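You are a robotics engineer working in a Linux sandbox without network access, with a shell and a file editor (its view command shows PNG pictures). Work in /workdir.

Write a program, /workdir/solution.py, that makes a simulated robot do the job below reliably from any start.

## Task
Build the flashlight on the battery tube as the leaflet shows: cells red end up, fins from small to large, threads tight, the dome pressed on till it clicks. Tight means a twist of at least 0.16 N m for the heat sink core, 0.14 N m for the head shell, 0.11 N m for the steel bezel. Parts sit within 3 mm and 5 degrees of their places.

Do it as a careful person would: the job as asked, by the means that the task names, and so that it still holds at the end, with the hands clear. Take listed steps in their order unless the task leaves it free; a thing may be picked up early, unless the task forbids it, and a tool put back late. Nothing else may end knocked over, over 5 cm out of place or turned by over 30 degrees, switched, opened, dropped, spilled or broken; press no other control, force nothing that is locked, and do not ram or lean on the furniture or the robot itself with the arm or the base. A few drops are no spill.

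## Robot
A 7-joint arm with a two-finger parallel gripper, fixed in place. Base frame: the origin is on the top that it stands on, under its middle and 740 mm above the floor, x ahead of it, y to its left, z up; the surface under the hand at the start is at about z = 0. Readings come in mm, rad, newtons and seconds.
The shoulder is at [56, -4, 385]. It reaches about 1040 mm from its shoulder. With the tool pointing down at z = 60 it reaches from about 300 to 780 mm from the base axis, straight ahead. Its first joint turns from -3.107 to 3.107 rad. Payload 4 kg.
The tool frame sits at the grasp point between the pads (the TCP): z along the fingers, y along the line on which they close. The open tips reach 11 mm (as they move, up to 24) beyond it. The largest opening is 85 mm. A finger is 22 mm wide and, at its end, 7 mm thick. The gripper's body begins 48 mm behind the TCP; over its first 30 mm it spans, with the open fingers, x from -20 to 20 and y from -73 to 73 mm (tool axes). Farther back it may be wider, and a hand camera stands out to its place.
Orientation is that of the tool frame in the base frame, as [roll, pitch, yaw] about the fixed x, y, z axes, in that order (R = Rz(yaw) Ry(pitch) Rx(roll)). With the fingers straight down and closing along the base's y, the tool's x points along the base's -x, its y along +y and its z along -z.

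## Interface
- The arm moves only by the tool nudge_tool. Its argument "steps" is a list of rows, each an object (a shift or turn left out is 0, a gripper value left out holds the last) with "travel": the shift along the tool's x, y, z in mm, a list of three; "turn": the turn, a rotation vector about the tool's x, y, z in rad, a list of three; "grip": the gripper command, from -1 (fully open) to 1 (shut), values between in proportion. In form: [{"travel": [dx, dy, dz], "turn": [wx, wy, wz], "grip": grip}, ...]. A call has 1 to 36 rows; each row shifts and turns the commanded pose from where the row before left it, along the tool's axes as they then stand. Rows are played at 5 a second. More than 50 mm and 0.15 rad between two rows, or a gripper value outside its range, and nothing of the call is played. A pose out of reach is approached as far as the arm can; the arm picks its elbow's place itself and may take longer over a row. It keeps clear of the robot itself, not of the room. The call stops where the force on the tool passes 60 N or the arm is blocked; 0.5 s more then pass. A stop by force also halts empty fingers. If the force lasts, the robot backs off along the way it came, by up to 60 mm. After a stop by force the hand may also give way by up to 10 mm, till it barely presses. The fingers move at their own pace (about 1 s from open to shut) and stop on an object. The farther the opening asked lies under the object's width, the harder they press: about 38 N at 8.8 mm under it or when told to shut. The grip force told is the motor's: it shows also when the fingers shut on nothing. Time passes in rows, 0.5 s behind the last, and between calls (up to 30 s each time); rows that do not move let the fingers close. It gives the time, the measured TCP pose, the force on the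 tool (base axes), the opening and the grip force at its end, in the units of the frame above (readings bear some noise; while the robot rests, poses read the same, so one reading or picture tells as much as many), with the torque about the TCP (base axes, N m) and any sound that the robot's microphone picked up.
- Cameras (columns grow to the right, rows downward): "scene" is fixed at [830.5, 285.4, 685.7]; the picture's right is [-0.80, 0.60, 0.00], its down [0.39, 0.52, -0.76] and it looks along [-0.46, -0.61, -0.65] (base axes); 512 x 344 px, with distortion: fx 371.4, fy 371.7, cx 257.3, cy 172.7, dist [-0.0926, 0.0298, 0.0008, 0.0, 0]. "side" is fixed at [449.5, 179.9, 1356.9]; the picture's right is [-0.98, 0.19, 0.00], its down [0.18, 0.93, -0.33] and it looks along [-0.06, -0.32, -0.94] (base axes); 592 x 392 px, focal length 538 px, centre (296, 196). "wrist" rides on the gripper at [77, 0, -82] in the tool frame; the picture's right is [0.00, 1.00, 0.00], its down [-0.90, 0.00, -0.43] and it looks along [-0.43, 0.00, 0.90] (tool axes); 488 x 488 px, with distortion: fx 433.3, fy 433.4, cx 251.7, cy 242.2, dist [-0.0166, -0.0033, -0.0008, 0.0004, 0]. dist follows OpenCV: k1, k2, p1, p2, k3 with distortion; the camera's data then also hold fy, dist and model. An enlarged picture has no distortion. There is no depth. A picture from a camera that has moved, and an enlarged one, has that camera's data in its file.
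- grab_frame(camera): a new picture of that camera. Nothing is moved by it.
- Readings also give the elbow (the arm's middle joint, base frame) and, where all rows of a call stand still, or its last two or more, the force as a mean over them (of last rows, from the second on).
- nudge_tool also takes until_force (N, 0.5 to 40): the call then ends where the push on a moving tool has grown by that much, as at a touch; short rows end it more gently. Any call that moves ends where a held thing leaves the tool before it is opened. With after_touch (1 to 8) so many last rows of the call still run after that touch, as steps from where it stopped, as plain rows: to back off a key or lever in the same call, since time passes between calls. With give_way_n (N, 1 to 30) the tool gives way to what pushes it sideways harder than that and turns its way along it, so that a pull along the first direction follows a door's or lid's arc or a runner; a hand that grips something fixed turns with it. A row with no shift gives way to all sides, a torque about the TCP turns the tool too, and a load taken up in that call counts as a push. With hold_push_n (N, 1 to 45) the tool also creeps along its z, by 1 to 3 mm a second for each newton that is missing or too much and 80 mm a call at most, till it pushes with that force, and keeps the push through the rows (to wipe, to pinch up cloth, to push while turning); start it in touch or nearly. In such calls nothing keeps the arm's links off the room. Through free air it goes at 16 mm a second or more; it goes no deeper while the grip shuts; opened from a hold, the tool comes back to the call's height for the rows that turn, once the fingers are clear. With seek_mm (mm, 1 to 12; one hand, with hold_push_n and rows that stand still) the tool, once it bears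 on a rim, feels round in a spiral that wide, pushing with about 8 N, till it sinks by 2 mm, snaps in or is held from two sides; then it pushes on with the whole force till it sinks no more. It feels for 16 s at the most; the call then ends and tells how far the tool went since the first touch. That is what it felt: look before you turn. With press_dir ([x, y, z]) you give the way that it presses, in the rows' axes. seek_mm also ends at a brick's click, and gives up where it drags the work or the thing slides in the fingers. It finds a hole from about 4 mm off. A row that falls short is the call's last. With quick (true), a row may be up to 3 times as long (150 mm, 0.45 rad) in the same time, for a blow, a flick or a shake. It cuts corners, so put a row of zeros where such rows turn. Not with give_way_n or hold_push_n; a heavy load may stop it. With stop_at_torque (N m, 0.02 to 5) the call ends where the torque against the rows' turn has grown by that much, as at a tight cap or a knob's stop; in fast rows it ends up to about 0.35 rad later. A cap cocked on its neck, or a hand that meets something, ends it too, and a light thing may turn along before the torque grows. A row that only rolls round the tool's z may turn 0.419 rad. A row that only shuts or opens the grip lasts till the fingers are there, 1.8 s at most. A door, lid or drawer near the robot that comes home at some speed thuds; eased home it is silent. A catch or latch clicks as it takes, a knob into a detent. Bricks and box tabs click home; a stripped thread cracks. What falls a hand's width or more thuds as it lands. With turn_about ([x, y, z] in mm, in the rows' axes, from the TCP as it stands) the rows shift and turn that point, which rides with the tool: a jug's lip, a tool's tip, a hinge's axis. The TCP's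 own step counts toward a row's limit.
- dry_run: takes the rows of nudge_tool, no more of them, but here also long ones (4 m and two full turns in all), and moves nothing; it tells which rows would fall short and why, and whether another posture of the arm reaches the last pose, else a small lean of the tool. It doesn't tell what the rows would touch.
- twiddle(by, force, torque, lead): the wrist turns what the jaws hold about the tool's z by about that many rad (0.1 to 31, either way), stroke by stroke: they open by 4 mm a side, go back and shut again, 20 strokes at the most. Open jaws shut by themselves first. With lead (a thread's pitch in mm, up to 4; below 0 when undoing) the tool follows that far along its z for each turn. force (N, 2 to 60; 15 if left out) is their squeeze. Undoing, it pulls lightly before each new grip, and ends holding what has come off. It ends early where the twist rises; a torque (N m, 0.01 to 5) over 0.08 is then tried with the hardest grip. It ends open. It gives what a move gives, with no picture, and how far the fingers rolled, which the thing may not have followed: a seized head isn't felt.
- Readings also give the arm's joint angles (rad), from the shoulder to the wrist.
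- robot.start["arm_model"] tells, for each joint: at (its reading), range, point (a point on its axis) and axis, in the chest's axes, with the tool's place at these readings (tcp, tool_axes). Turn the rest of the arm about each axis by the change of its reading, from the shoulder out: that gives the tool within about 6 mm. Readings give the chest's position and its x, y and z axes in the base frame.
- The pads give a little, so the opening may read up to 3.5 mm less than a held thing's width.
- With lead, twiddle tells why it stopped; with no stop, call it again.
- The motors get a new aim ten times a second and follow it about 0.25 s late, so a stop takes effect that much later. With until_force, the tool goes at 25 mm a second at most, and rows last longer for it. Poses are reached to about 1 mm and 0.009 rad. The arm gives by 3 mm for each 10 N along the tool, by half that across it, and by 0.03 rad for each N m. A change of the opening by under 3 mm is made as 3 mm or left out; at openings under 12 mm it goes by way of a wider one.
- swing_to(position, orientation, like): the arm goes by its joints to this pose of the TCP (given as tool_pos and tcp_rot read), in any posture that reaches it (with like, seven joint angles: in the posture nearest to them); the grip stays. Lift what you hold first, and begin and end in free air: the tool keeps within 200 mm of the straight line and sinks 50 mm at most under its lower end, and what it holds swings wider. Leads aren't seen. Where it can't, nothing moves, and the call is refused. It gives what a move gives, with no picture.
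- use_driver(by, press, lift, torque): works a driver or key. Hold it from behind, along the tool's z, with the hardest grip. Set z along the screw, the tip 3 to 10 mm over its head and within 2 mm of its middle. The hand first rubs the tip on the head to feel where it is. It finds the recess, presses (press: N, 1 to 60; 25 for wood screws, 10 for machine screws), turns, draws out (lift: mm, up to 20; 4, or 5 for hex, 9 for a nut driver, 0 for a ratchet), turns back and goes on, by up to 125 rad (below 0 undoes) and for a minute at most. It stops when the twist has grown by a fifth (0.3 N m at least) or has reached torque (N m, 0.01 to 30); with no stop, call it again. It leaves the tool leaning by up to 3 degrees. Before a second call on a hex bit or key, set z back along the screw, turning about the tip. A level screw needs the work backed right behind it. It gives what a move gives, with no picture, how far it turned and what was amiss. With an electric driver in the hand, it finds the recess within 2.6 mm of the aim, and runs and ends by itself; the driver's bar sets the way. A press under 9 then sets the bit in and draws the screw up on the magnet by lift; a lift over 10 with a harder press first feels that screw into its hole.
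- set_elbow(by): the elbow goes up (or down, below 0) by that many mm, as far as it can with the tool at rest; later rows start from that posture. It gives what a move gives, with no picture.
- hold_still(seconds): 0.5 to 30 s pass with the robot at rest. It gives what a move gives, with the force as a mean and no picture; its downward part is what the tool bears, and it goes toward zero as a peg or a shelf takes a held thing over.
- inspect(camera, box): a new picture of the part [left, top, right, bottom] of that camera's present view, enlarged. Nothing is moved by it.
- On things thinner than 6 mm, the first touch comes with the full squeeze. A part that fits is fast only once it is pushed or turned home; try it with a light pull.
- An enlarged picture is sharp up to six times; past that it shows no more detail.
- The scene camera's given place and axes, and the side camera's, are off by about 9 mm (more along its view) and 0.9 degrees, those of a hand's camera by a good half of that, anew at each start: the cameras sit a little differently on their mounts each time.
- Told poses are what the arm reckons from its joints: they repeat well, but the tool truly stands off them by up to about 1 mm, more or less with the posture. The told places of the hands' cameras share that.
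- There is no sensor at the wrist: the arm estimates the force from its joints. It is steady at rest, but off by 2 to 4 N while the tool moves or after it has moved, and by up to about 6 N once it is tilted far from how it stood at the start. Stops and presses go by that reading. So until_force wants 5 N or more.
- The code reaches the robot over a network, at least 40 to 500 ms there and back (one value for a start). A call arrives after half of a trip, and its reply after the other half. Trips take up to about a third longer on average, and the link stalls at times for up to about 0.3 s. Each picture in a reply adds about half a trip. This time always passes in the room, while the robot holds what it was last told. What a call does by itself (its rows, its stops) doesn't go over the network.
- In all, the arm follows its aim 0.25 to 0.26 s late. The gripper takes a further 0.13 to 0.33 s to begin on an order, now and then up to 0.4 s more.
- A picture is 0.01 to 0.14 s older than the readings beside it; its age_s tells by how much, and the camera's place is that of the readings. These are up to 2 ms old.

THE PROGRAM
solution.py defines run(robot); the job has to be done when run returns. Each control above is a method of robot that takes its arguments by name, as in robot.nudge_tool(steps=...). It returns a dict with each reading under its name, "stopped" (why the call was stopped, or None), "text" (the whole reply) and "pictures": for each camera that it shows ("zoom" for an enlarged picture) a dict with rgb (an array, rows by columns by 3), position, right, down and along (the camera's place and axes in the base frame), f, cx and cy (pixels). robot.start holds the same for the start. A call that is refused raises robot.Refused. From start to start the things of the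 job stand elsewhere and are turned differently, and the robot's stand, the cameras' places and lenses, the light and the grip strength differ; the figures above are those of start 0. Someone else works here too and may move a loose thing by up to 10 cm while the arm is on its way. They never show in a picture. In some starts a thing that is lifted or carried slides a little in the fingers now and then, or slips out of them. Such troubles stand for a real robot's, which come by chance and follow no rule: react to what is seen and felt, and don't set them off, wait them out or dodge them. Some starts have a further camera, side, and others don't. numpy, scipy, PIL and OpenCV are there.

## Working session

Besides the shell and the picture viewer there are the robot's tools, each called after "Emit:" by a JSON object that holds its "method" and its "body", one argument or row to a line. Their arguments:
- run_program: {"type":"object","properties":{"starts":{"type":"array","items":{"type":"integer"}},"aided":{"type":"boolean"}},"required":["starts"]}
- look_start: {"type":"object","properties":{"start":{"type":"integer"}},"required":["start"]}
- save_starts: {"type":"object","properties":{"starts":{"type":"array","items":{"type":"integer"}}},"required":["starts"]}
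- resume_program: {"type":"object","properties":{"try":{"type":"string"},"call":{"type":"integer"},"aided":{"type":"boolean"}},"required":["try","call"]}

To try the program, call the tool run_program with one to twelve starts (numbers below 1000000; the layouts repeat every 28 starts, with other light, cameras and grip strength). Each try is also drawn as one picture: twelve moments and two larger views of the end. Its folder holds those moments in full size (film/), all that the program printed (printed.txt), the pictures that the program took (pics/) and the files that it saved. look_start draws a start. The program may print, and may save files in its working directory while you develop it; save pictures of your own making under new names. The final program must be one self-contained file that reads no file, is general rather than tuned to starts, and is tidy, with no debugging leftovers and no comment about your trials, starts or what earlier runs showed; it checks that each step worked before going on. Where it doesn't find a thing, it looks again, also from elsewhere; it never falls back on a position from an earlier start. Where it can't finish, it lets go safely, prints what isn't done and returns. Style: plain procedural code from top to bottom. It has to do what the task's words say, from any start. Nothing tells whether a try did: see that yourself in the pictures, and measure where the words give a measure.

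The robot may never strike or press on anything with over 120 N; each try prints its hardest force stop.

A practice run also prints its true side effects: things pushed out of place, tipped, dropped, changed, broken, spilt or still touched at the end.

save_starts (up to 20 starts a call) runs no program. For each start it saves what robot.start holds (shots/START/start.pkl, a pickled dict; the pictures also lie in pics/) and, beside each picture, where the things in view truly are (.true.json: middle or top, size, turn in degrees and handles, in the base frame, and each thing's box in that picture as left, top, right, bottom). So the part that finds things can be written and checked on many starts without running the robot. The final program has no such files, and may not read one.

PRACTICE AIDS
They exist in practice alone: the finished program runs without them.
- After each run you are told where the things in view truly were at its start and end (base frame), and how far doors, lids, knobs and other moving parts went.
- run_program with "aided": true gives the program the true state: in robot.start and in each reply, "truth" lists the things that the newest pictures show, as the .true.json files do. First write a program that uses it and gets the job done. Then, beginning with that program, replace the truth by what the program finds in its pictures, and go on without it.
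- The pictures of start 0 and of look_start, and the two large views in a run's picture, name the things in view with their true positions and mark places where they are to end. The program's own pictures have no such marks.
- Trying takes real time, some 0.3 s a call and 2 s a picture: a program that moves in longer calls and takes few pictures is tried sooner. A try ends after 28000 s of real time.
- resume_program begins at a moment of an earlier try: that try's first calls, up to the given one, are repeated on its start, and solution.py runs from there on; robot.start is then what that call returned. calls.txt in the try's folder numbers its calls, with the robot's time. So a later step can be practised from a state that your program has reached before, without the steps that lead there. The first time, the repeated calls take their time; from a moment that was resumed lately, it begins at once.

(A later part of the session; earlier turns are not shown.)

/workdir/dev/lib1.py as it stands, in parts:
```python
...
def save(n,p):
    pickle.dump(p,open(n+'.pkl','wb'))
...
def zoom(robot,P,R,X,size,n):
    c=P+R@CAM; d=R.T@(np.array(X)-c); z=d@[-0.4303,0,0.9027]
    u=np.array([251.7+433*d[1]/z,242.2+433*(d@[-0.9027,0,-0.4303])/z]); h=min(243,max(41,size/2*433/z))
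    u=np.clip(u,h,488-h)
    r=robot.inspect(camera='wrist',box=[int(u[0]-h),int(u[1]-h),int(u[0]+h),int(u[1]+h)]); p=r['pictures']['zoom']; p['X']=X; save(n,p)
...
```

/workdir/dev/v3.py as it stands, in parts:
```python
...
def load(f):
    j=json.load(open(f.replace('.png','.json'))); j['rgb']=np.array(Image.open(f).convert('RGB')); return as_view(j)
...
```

View /workdir/dev/m58.png

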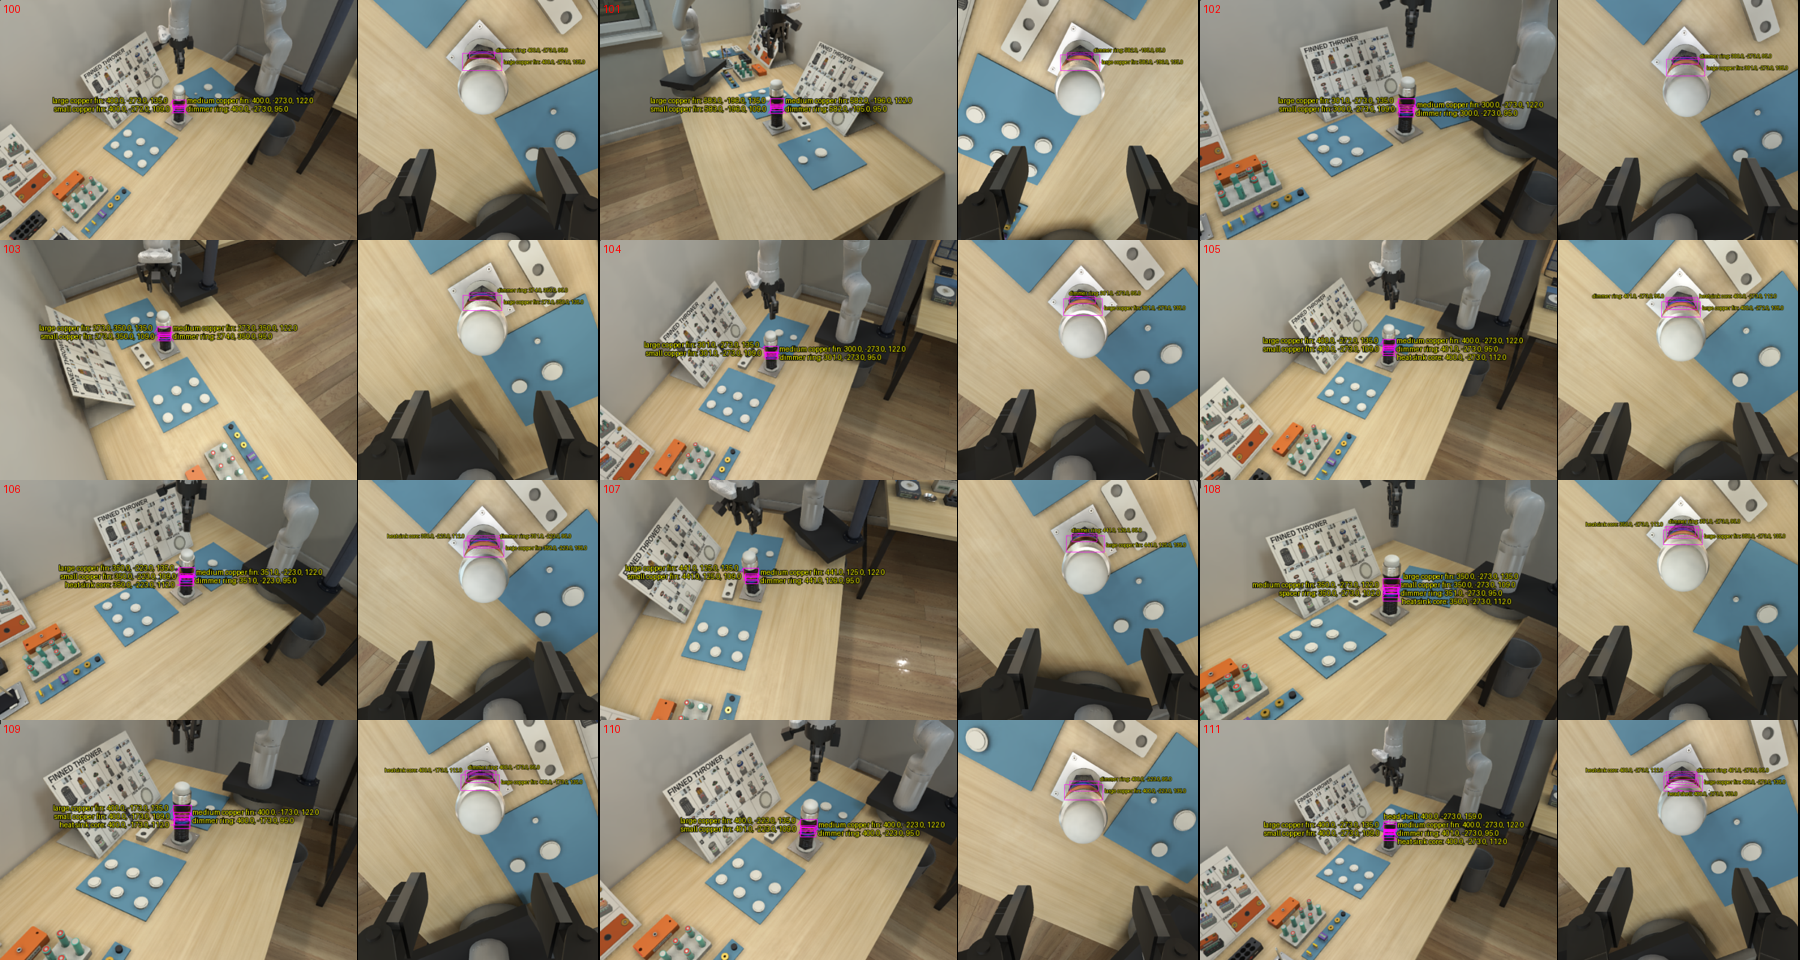

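```bash
cd /workdir; for r in runs/057_*; do echo "== $r"; grep -h "left the tool\|leaves the tool\|\] search\|thud\|DEV: the held\|drag\|stand_up\|stood" $r/trace.txt | cut -c1-150 | head -14; done; cat runs/058_start101/pics/781_zoom.json | head -c 700
```

```text
== runs/057_start84
[180 310s] stood core (([ 458.66, -122.29, 0.4 ]), ([ 0., -0., 1.])) [ 458.7 -122.38 0. ]
[398 788s] stood shell (([ 458.86, -122.61, 0.15]), ([ 0., -0., 1.])) [ 458.7 -122.38 0. ]
[522 1086s] stood bezel (([ 458.94, -122.42, 0.78]), ([-0., -0., 1.])) [ 458.7 -122.38 0. ]
== runs/057_start85
[115 203s] ! nudge_tool stopped in row 6: the held thing left the tool; the commanded pose is now the measured one ['heard: thud'] [0.3, 0.7, 0.8]
[130 233s] search cell [ 404.6 -162.7 218.6]
[182 326s] stood cell (([415.94, 8.03, 8.93]), ([ 1. , -0. , 0.03])) [448.64 8.13 0. ]
[200 356s] stood cell (([629.37, 7.41, 0.02]), ([-0., -0., 1.])) [628.64 7.42 0. ]
[214 380s] ! nudge_tool stopped in row 7: the held thing left the tool; the commanded pose is now the measured one ['heard: thud'] [0.4, 1.5, 0.9]
[229 409s] search cell [ 475.1 -142.2 199.4]
[259 465s] stood cell (([629.02, -22.86, 0.34]), ([-0., -0., 1.])) [628.52 -22.58 0. ]
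[296 532s] stood board (([449.32, 8.32, -0.02]), ([0., 0., 1.])) [448.64 8.13 0. ]
[332 588s] ! nudge_tool stopped in row 2: the held thing left the tool; the commanded pose is now the measured one [] [2.5, 4.2, -0.5]
[333 590s] search core [ 786.6 -299.9 144.1]
[363 646s] stood core (([449.08, 8.38, 0.24]), ([-0., 0., 1.])) [448.64 8.13 0. ]
[671 1370s] stood lens (([478.88, -22.14, 3.58]), ([-0., -0., 1.])) [478.52 -21.99 0. ]
[711 1440s] stood bezel (([478.47, -21.72, 0.65]), ([0., 0., 1.])) [478.52 -21.99 0. ]
== runs/057_start87
[234 362s] stood core (([478.72, 8.01, 0.53]), ([ 0., -0., 1.])) [478.77 7.66 0. ]
[390 704s] ! nudge_tool stopped in row 1: the held thing left the tool; the commanded pose is now the measured one [] [0.2, -0.5, 0.2]
[391 705s] ! nudge_tool None ['heard: thud'] [0.3, -0.5, 0.3]
[405 730s] search large fin [ 400.8 -173.3 188.8]
[448 799s] ! nudge_tool stopped in row 7: the held thing left the tool; the commanded pose is now the measured one [] [-0.3, -0.2, 1.4]
[449 801s] search pill [450.1 -50.5 77.9]
[608 1144s] stood lens (([479.42, -22.62, 3.94]), ([0., 0., 1.])) [478.64 -22.34 0. ]
== runs/057_start88
[148 309s] stood cell (([478.14, -9.66, 8. ]), ([ 0.01, -1. , 0.04])) [478.58 -42.61 0. ]
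[175 362s] stood cell (([478.82, -42.96, -0.28]), ([-0., -0., 1.])) [478.58 -42.61 0. ]
[245 493s] stood core (([508.18, -37.85, 3.73]), ([ 0. , -0.12, 0.99])) [508.58 -42.71 0. ]
[501 1201s] ! nudge_tool stopped in row 3: the held thing left the tool; the commanded pose is now the measured one [] [-1.3, 1.2, 1.1]
[510 1218s] search gasket [ 163.28 -289.39 17.82]
[549 1307s] stood gasket (([478.37, -72.53, -1.18]), ([-0., -0., 1.])) [478.49 -72.61 0. ]
[602 1408s] stood bezel (([479.33, -42.33, 0.62]), ([-0., -0., 1.])) [478.58 -42.61 0. ]
[646 1592s] stood dome (([479.35, -42.81, -0.54]), ([ 0., -0., 1.])) [478.58 -42.61 0. ]
== runs/057_start90
[173 286s] stood core (([ 457.92, -121.86, -0.11]), ([0. , 0.01, 1. ])) [ 458.07 -121.52 0. ]
[183 302s] search core [ 457.92 -121.86 35.5 ]
== runs/057_start91
[184 295s] stood core (([487.84, -41.69, -0.13]), ([-0., 0., 1.])) [487.5 -41.94 0. ]
[497 959s] stood lens (([488.1 , -41.91, 3.66]), ([0., 0., 1.])) [487.5 -41.94 0. ]
[536 1013s] stood bezel (([486.9 , -41.44, 0.34]), ([0., 0., 1.])) [487.5 -41.94 0. ]
== runs/057_start92
[144 241s] stood cell (([538.54, 7.55, 0.1 ]), ([-0., 0., 1.])) [537.92 7.99 0. ]
[200 335s] stood core (([493.01, 4.9 , 24.26]), ([-0.44, -0.75, 0.49])) [477.94 -22.05 0. ]
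[210 348s] search core [505.45 26.3 35.5 ]
[240 401s] stood core (([533.78, -19.35, 3.8 ]), ([ 0.11, -0.06, 0.99])) [537.94 -22.01 0. ]
[555 1092s] stood lens (([478.27, -22.41, 4.53]), ([0., 0., 1.])) [477.94 -22.05 0. ]
== runs/057_start93
[186 296s] stood core (([478.29, 7.83, 0.55]), ([ 0., -0., 1.])) [477.9 7.81 0. ]
[382 698s] stood pill (([477.44, -52.18, 0.43]), ([ 0., -0., 1.])) [477.86 -52.19 0. ]
[536 1029s] stood lens (([478.36, -52.29, 4.87]), ([-0., 0., 1.])) [477.86 -52.19 0. ]
== runs/057_start94
[175 280s] stood core (([433.02, 45.7 , 2.5 ]), ([-0.03, -0.09, 1. ])) [431.97 42.42 0. ]
[412 851s] ! nudge_tool stopped in row 7: the held thing left the tool; the commanded pose is now the measured one ['heard: thud'] [-0.1, -1.4, 0.2]
[413 853s] search reflector [663.4 248.6 262.9]
[460 931s] ! nudge_tool stopped in row 3: the held thing left the tool; the commanded pose is now the measured one [] [-1.9, 1.0, 2.2]
[480 966s] stood gasket (([462.03, 99.33, 0.56]), ([-0.03, 0. , 1. ])) [461.96 102.42 0. ]
[519 1022s] stood lens (([461.88, 102.88, 3.85]), ([-0., 0., 1.])) [461.96 102.42 0. ]
[555 1076s] stood bezel (([492.49, 102.78, 0.45]), ([-0., -0., 1.])) [491.96 102.43 0. ]
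[597 1247s] stood dome (([491.6 , 42.62, -0.18]), ([ 0., -0., 1.])) [491.97 42.43 0. ]
== runs/057_start95
[188 305s] stood core (([478.05, -21.27, 1.01]), ([ 0. , -0.02, 1. ])) [478.02 -22.04 0. ]
[198 322s] search core [478.05 -21.27 35.5 ]
[428 782s] stood shell (([477.45, 8.51, 0.35]), ([0., 0., 1.])) [478.04 7.96 0. ]
[532 1037s] stood lens (([479.07, -21.87, 4.03]), ([ 0. , -0.01, 1. ])) [478.02 -22.04 0. ]
[569 1095s] stood bezel (([478.57, -21.99, 0.69]), ([ 0., -0., 1.])) [478.02 -22.04 0. ]
== runs/057_start96
[177 306s] stood core (([412.73, 302.39, 6.09]), ([ 0., -0., 1.])) [412.36 302.18 6. ]
[399 773s] stood shell (([471.76, 92.67, 0.09]), ([ 0., -0., 1.])) [472.15 92.12 0. ]
[468 977s] stood gasket (([472.97, 92.26, 0.98]), ([-0., 0., 1.])) [472.15 92.12 0. ]
[550 1207s] stood dome (([471.78, 92.06, 0.03]), ([0., 0., 1.])) [472.15 92.12 0. ]
== runs/057_start98
[377 748s] stood shell (([478.9 , 7.86, 0.16]), ([0., 0., 1.])) [478.58 7.76 0. ]
[388 765s] ! nudge_tool stopped in row 7: the held thing left the tool; the commanded pose is now the measured one [] [-0.2, -0.1, 0.4]
[389 767s] search shell [478.1 7.5 85.3]
[429 849s] stood shell (([479.08, -65.37, 22.05]), ([-0. , -0.91, 0.41])) [478.46 -82.24 0. ]
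[438 862s] search shell [479.1 -40.62 18.6 ]
[476 935s] stood shell (([477. , 9.07, 3.67]), ([ 0.11, -0.06, 0.99])) [478.58 7.76 0. ]
[578 1208s] stood lens (([479.28, -22.44, 4.27]), ([-0., -0., 1.])) [478.54 -22.24 0. ]
{"position": [655.7, -216.8, 335.5], "right": [-0.259, -0.9659, 0.0006], "down": [-0.8742, 0.2346, 0.4252], "along": [-0.4108, 0.1096, -0.9051], "f": 691.9, "cx": 260.6, "cy": 106.0, "age_s": 0.028}
```

```bash
cd /workdir; cat src/90_dev.py | head -90; cat dev/sum.sh
```

```text
import pickle, time, zlib, base64, traceback
cv2.setNumThreads(1)
np.set_printoptions(precision=2, suppress=True, linewidth=200)
DEV = SimpleNamespace(best={}, job=None, truth=None, rate=0, kinds=ORDER, dropped=set(), random=None, t=0, calls=0, fits=0, view=None, log=[], pics=[])
STATES = {}
def trace(*a):
    line = ' '.join(' '.join(map(str, (f"[{DEV.calls} {DEV.t:.0f}s]", *a))).replace('array', '').split())
    open('trace.txt', 'a').write(line + '\n')
    if a[0] in ('FAILED', 'DONE'): print(line)
def keep(name, obj): pickle.dump(obj, open(name + '.pkl', 'wb'))
def bare(view): return SimpleNamespace(**{**vars(view), 'maps': {}})
def lean(i): return SimpleNamespace(name=i.name, pose=i.pose, shape=SimpleNamespace(corners=i.shape.corners, radius=i.shape.radius, height=i.shape.height))
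def checkpoint(job):
    state = {k: v for k, v in vars(job).items() if k not in ('robot', 'camera')}
    state['loose'] = [SimpleNamespace(**{**vars(i), 'views': [], 'shape': [n for n in SHAPES if SHAPES[n] is i.shape][0]}) for i in job.loose]
    state['built'] = [SimpleNamespace(**{**vars(i), 'views': [], 'shape': i.name}) for i in job.built]
    open(f'state_{len(job.built) - 1:02d}.bin', 'wb').write(zlib.compress(pickle.dumps((DEV.t, DEV.calls, state))))
    trace('---- checkpoint', len(job.built) - 1, (ORDER + ['end'])[len(job.built) - 1], f'cpu {time.process_time():.0f}')
class Spy:
    def due(self, k):
        job = DEV.job
        if not DEV.rate or not job or not job.held or len(k) > 1 or len(k['steps']) < 3: return False
        if sum(np.linalg.norm(r.get('travel', 0)) for r in k['steps']) < 40 or (len(job.built), 1) in DEV.dropped or job.held.name not in DEV.kinds: return False
        return held_pose(job)[0][2] > 25 and DEV.random.random() < DEV.rate
    def drop(self, k):
        job = DEV.job; DEV.dropped.add((len(job.built), 1)); rows = k['steps']; i = DEV.random.integers(0, len(rows) - 1)
        rows[i]['grip'] = grip_value(job.opening + 12)
        self.r.nudge_tool(steps=rows[:i + 4])
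        reply = self.r.nudge_tool(steps=[{'grip': 1}])
        return dict(reply, stopped='DEV: the held thing left the tool')
    def tell(self):
        self.r.hold_still(seconds=2)
        p = self.start['pictures']; camera = 'side' if 'side' in p else 'scene'; h, w = p[camera]['rgb'].shape[:2]
        things = self.r.grab_frame(camera=camera)['truth']; things = things['things'] if isinstance(things, dict) else things
        job = DEV.job; known = [middle_of(i.shape, i.pose) for i in job.loose + job.built]
        trace('TRUTH', job.held and job.held.name, 'from', job.held and held_pose(job)[0].round(), [(t['name'], t['centre'], t.get('tilt')) for t in things if t.get('size') and max(t['size']) < 75 and 'stand' not in t['name'] and min(np.linalg.norm(k - t['centre']) for k in known) > 7])
    def __init__(self, robot): self.r, self.start, self.Refused = robot, robot.start, robot.Refused
    def __getattr__(self, name):
        def call(**k):
            DEV.calls += 1
            reply = self.drop(k) if name == 'nudge_tool' and self.due(k) else getattr(self.r, name)(**k)
            if reply.get('truth'): DEV.truth = reply['truth']
            if 'left the tool' in (reply.get('stopped') or '') and DEV.truth: self.tell()
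            DEV.t = reply.get('time', DEV.t)
            DEV.log.append(f"{DEV.calls} {name} {({a: (len(b) if a == 'steps' else b) for a, b in k.items() if a not in ('like', 'position', 'orientation')})} | " + ' '.join(f"{n}={reply.get(n)}" for n in ('time', 'tool_pos', 'force', 'ft_torque', 'gripper_width', 'stopped')))
            extra = [l for l in reply['text'].splitlines() if 'sound' in l.lower() or 'heard' in l.lower()]
            if reply.get('stopped') and 'until_force' not in k or extra or 'seek_mm' in k or 'hold_push_n' in k: trace('  !', name, reply.get('stopped'), extra, reply.get('force'), reply['text'][:300] if 'seek_mm' in k else '')
            return reply
        return call
_look, _fit, _survey = look, fit_pose, survey
def look(job, point=None, span=None):
    DEV.view = _look(job, point, span); DEV.view.call = DEV.calls
    return DEV.view
def survey(job, spots, distance):
    views = _survey(job, spots, distance)
    keep(f'survey_{DEV.calls}', (SimpleNamespace(**{k: v for k, v in vars(job).items() if k not in ('robot', 'loose', 'built', 'held')}, loose=[lean(i) for i in job.loose], built=[lean(i) for i in job.built]), [bare(v) for v in views]))
    return views
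def fit_pose(shape, pose, views, spread, frame=np.eye(3), solids=(), finest=0.2):
    fit = _fit(shape, pose, views, spread, frame, solids, finest)
    if finest < 0.8 and views and (views[0] is DEV.view or views[-1] is DEV.view) and fit.edges >= DEV.best.get(DEV.view.call, 0) * (views[0] is not DEV.view):
        DEV.best[DEV.view.call] = fit.edges
        name = [n for n in SHAPES if SHAPES[n] is shape][0]
        things = DEV.truth['things'] if isinstance(DEV.truth, dict) else DEV.truth
        if things and DEV.job and fit.edges > 0.55:
            m = middle_of(shape, fit.pose); t = min((t for t in things if 'centre' in t and 'size' in t), key=lambda t: np.linalg.norm(m - t['centre']) + abs(max(t['size'][:2]) - 2 * shape.radius))
            open('bias.txt', 'a').write(repr((name, DEV.view.call, bool(DEV.job.held), t['name'], (t['centre'] - m).round(2).tolist(), views[0].tool[1].round(3).tolist(), m.round(1).tolist(), np.round(DEV.job.tube, 2).tolist())) + '\n')
        keep(f'fit_{DEV.view.call:04d}', (name, bare(DEV.view), pose, fit, [([n for n in SHAPES if SHAPES[n] is s][0], p) for s, p in solids]))
    return fit
def run(robot):
    spy = Spy(robot)
    job = new_job(spy) if robot.start['time'] < 1 else None
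    try:
        if job is None:
            DEV.t, DEV.calls, state = min((pickle.loads(zlib.decompress(base64.b64decode(s))) for s in STATES.values()),
                                          key=lambda s: np.linalg.norm(s[2]['pos'] - robot.start['tool_pos']))
            job = SimpleNamespace(robot=spy, **state)
            job.camera = as_view(robot.grab_frame(camera='wrist')['pictures']['wrist']); DEV.calls += 1
            for item in job.loose + job.built: item.shape = SHAPES[item.shape]
            heed(job, robot.start)
        else:
            prepare(job)
            trace('stock', [(i.name, round(float(i.merit), 2)) for i in job.loose if i.merit < 0.25], len(job.loose))
        DEV.job, DEV.random = job, np.random.default_rng(int(abs(job.tube[0] * 1000)))
        build(job)
        checkpoint(job); shift(job, 60 * UP); trace('DONE')
    except Exception:
        trace('FAILED', traceback.format_exc()[-400:] if 'RuntimeError' not in traceback.format_exc() else traceback.format_exc().splitlines()[-1])
    open('log.txt', 'w').write('\n'.join(DEV.log))
#!/bin/bash
# sum.sh RUNPREFIX: the unusual lines of each trace
for d in /workdir/runs/$1_start*; do echo "== $(basename $d)"; grep -v "checkpoint\|\] measure .* 0\.[6-9][0-9]* [01]\.[0-9]* [0-4]\.[0-9]$\|\] grasp\|\] closed\|\] in hand.* 0\.[6-9][0-9]* [01]\.[0-9]*$\|\] lined up\|\] lowered\|\] seat.* 0\.[6-9][0-9]* [01]\.[0-9]*$\|twiddle\|\] pockets\|\] calibrate\|\] posture\|\] press\|! nudge_tool None \[\]\|heard: snap" $d/trace.txt | cut -c1-${2:-190}; done
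```

```bash
cd /workdir; cat > dev/srch.py <<'E'
import glob, json, sys, os
from PIL import Image
for d in sorted(glob.glob(f'runs/{sys.argv[1]}_start*')):
    rows=[]
    for j in sorted(glob.glob(d+'/pics/*zoom.json'), key=lambda p:int(os.path.basename(p).split('_')[0])):
        c=json.load(open(j)); w=Image.open(j[:-4]+'png').size[0]
        rows.append((int(os.path.basename(j).split('_')[0]), c['f']/w<0.91, c['position']))
    groups=[]; last=False
    for n,full,p in rows:
        if full and not last: groups.append([n,0])
        if full: groups[-1][1]+=1
        last=full
    print(os.path.basename(d), groups)
E
dev/py dev/srch.py 058; dev/py dev/srch.py 057
```

```text
058_start100 [[65, 10]]
058_start101 [[61, 10], [541, 2], [570, 2], [600, 2]]
058_start102 [[69, 10], [232, 2], [603, 2]]
058_start103 [[59, 10]]
058_start104 [[69, 10]]
058_start105 [[69, 10]]
058_start106 [[68, 10]]
058_start107 [[60, 10]]
058_start108 [[66, 10]]
058_start109 [[68, 10]]
058_start110 [[68, 10]]
058_start111 [[65, 10], [332, 2], [551, 2]]
057_start84 [[64, 10]]
057_start85 [[60, 10], [158, 2], [267, 2], [380, 2]]
057_start87 [[117, 10], [455, 2], [503, 2]]
057_start88 [[74, 10], [572, 2]]
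057_start90 [[64, 10], [219, 2]]
057_start91 [[68, 10]]
057_start92 [[64, 10], [248, 2], [275, 1]]
057_start93 [[62, 10]]
057_start94 [[60, 10], [463, 2]]
057_start95 [[69, 10], [234, 2]]
057_start96 [[61, 10]]
057_start98 [[67, 10], [437, 2], [489, 2]]
```

```bash
cd /workdir; cat > dev/srch2.py <<'E'
import glob, json, sys, os
from PIL import Image, ImageDraw
events=[(a.split(':')[0],int(a.split(':')[1])) for a in sys.argv[1:]]
T=210
M=Image.new('RGB',(T*6,T*len(events)))
for r,(run,n) in enumerate(events):
    fs=sorted(glob.glob(f'runs/{run}/pics/*zoom.png'), key=lambda p:int(os.path.basename(p).split('_')[0]))
    i=[int(os.path.basename(p).split('_')[0]) for p in fs].index(n)
    for c,p in enumerate(fs[i-2:i+4]):
        im=Image.open(p).convert('RGB').resize((T,T)); ImageDraw.Draw(im).text((3,3),run[-3:]+' '+os.path.basename(p)[:3],fill='red'); M.paste(im,(c*T,r*T))
M.save('dev/srch.png')
E
dev/py dev/srch2.py 058_start101:541 058_start101:570 058_start101:600 058_start102:232 058_start102:603 058_start111:332 058_start111:551
```

```text
(no output)
```

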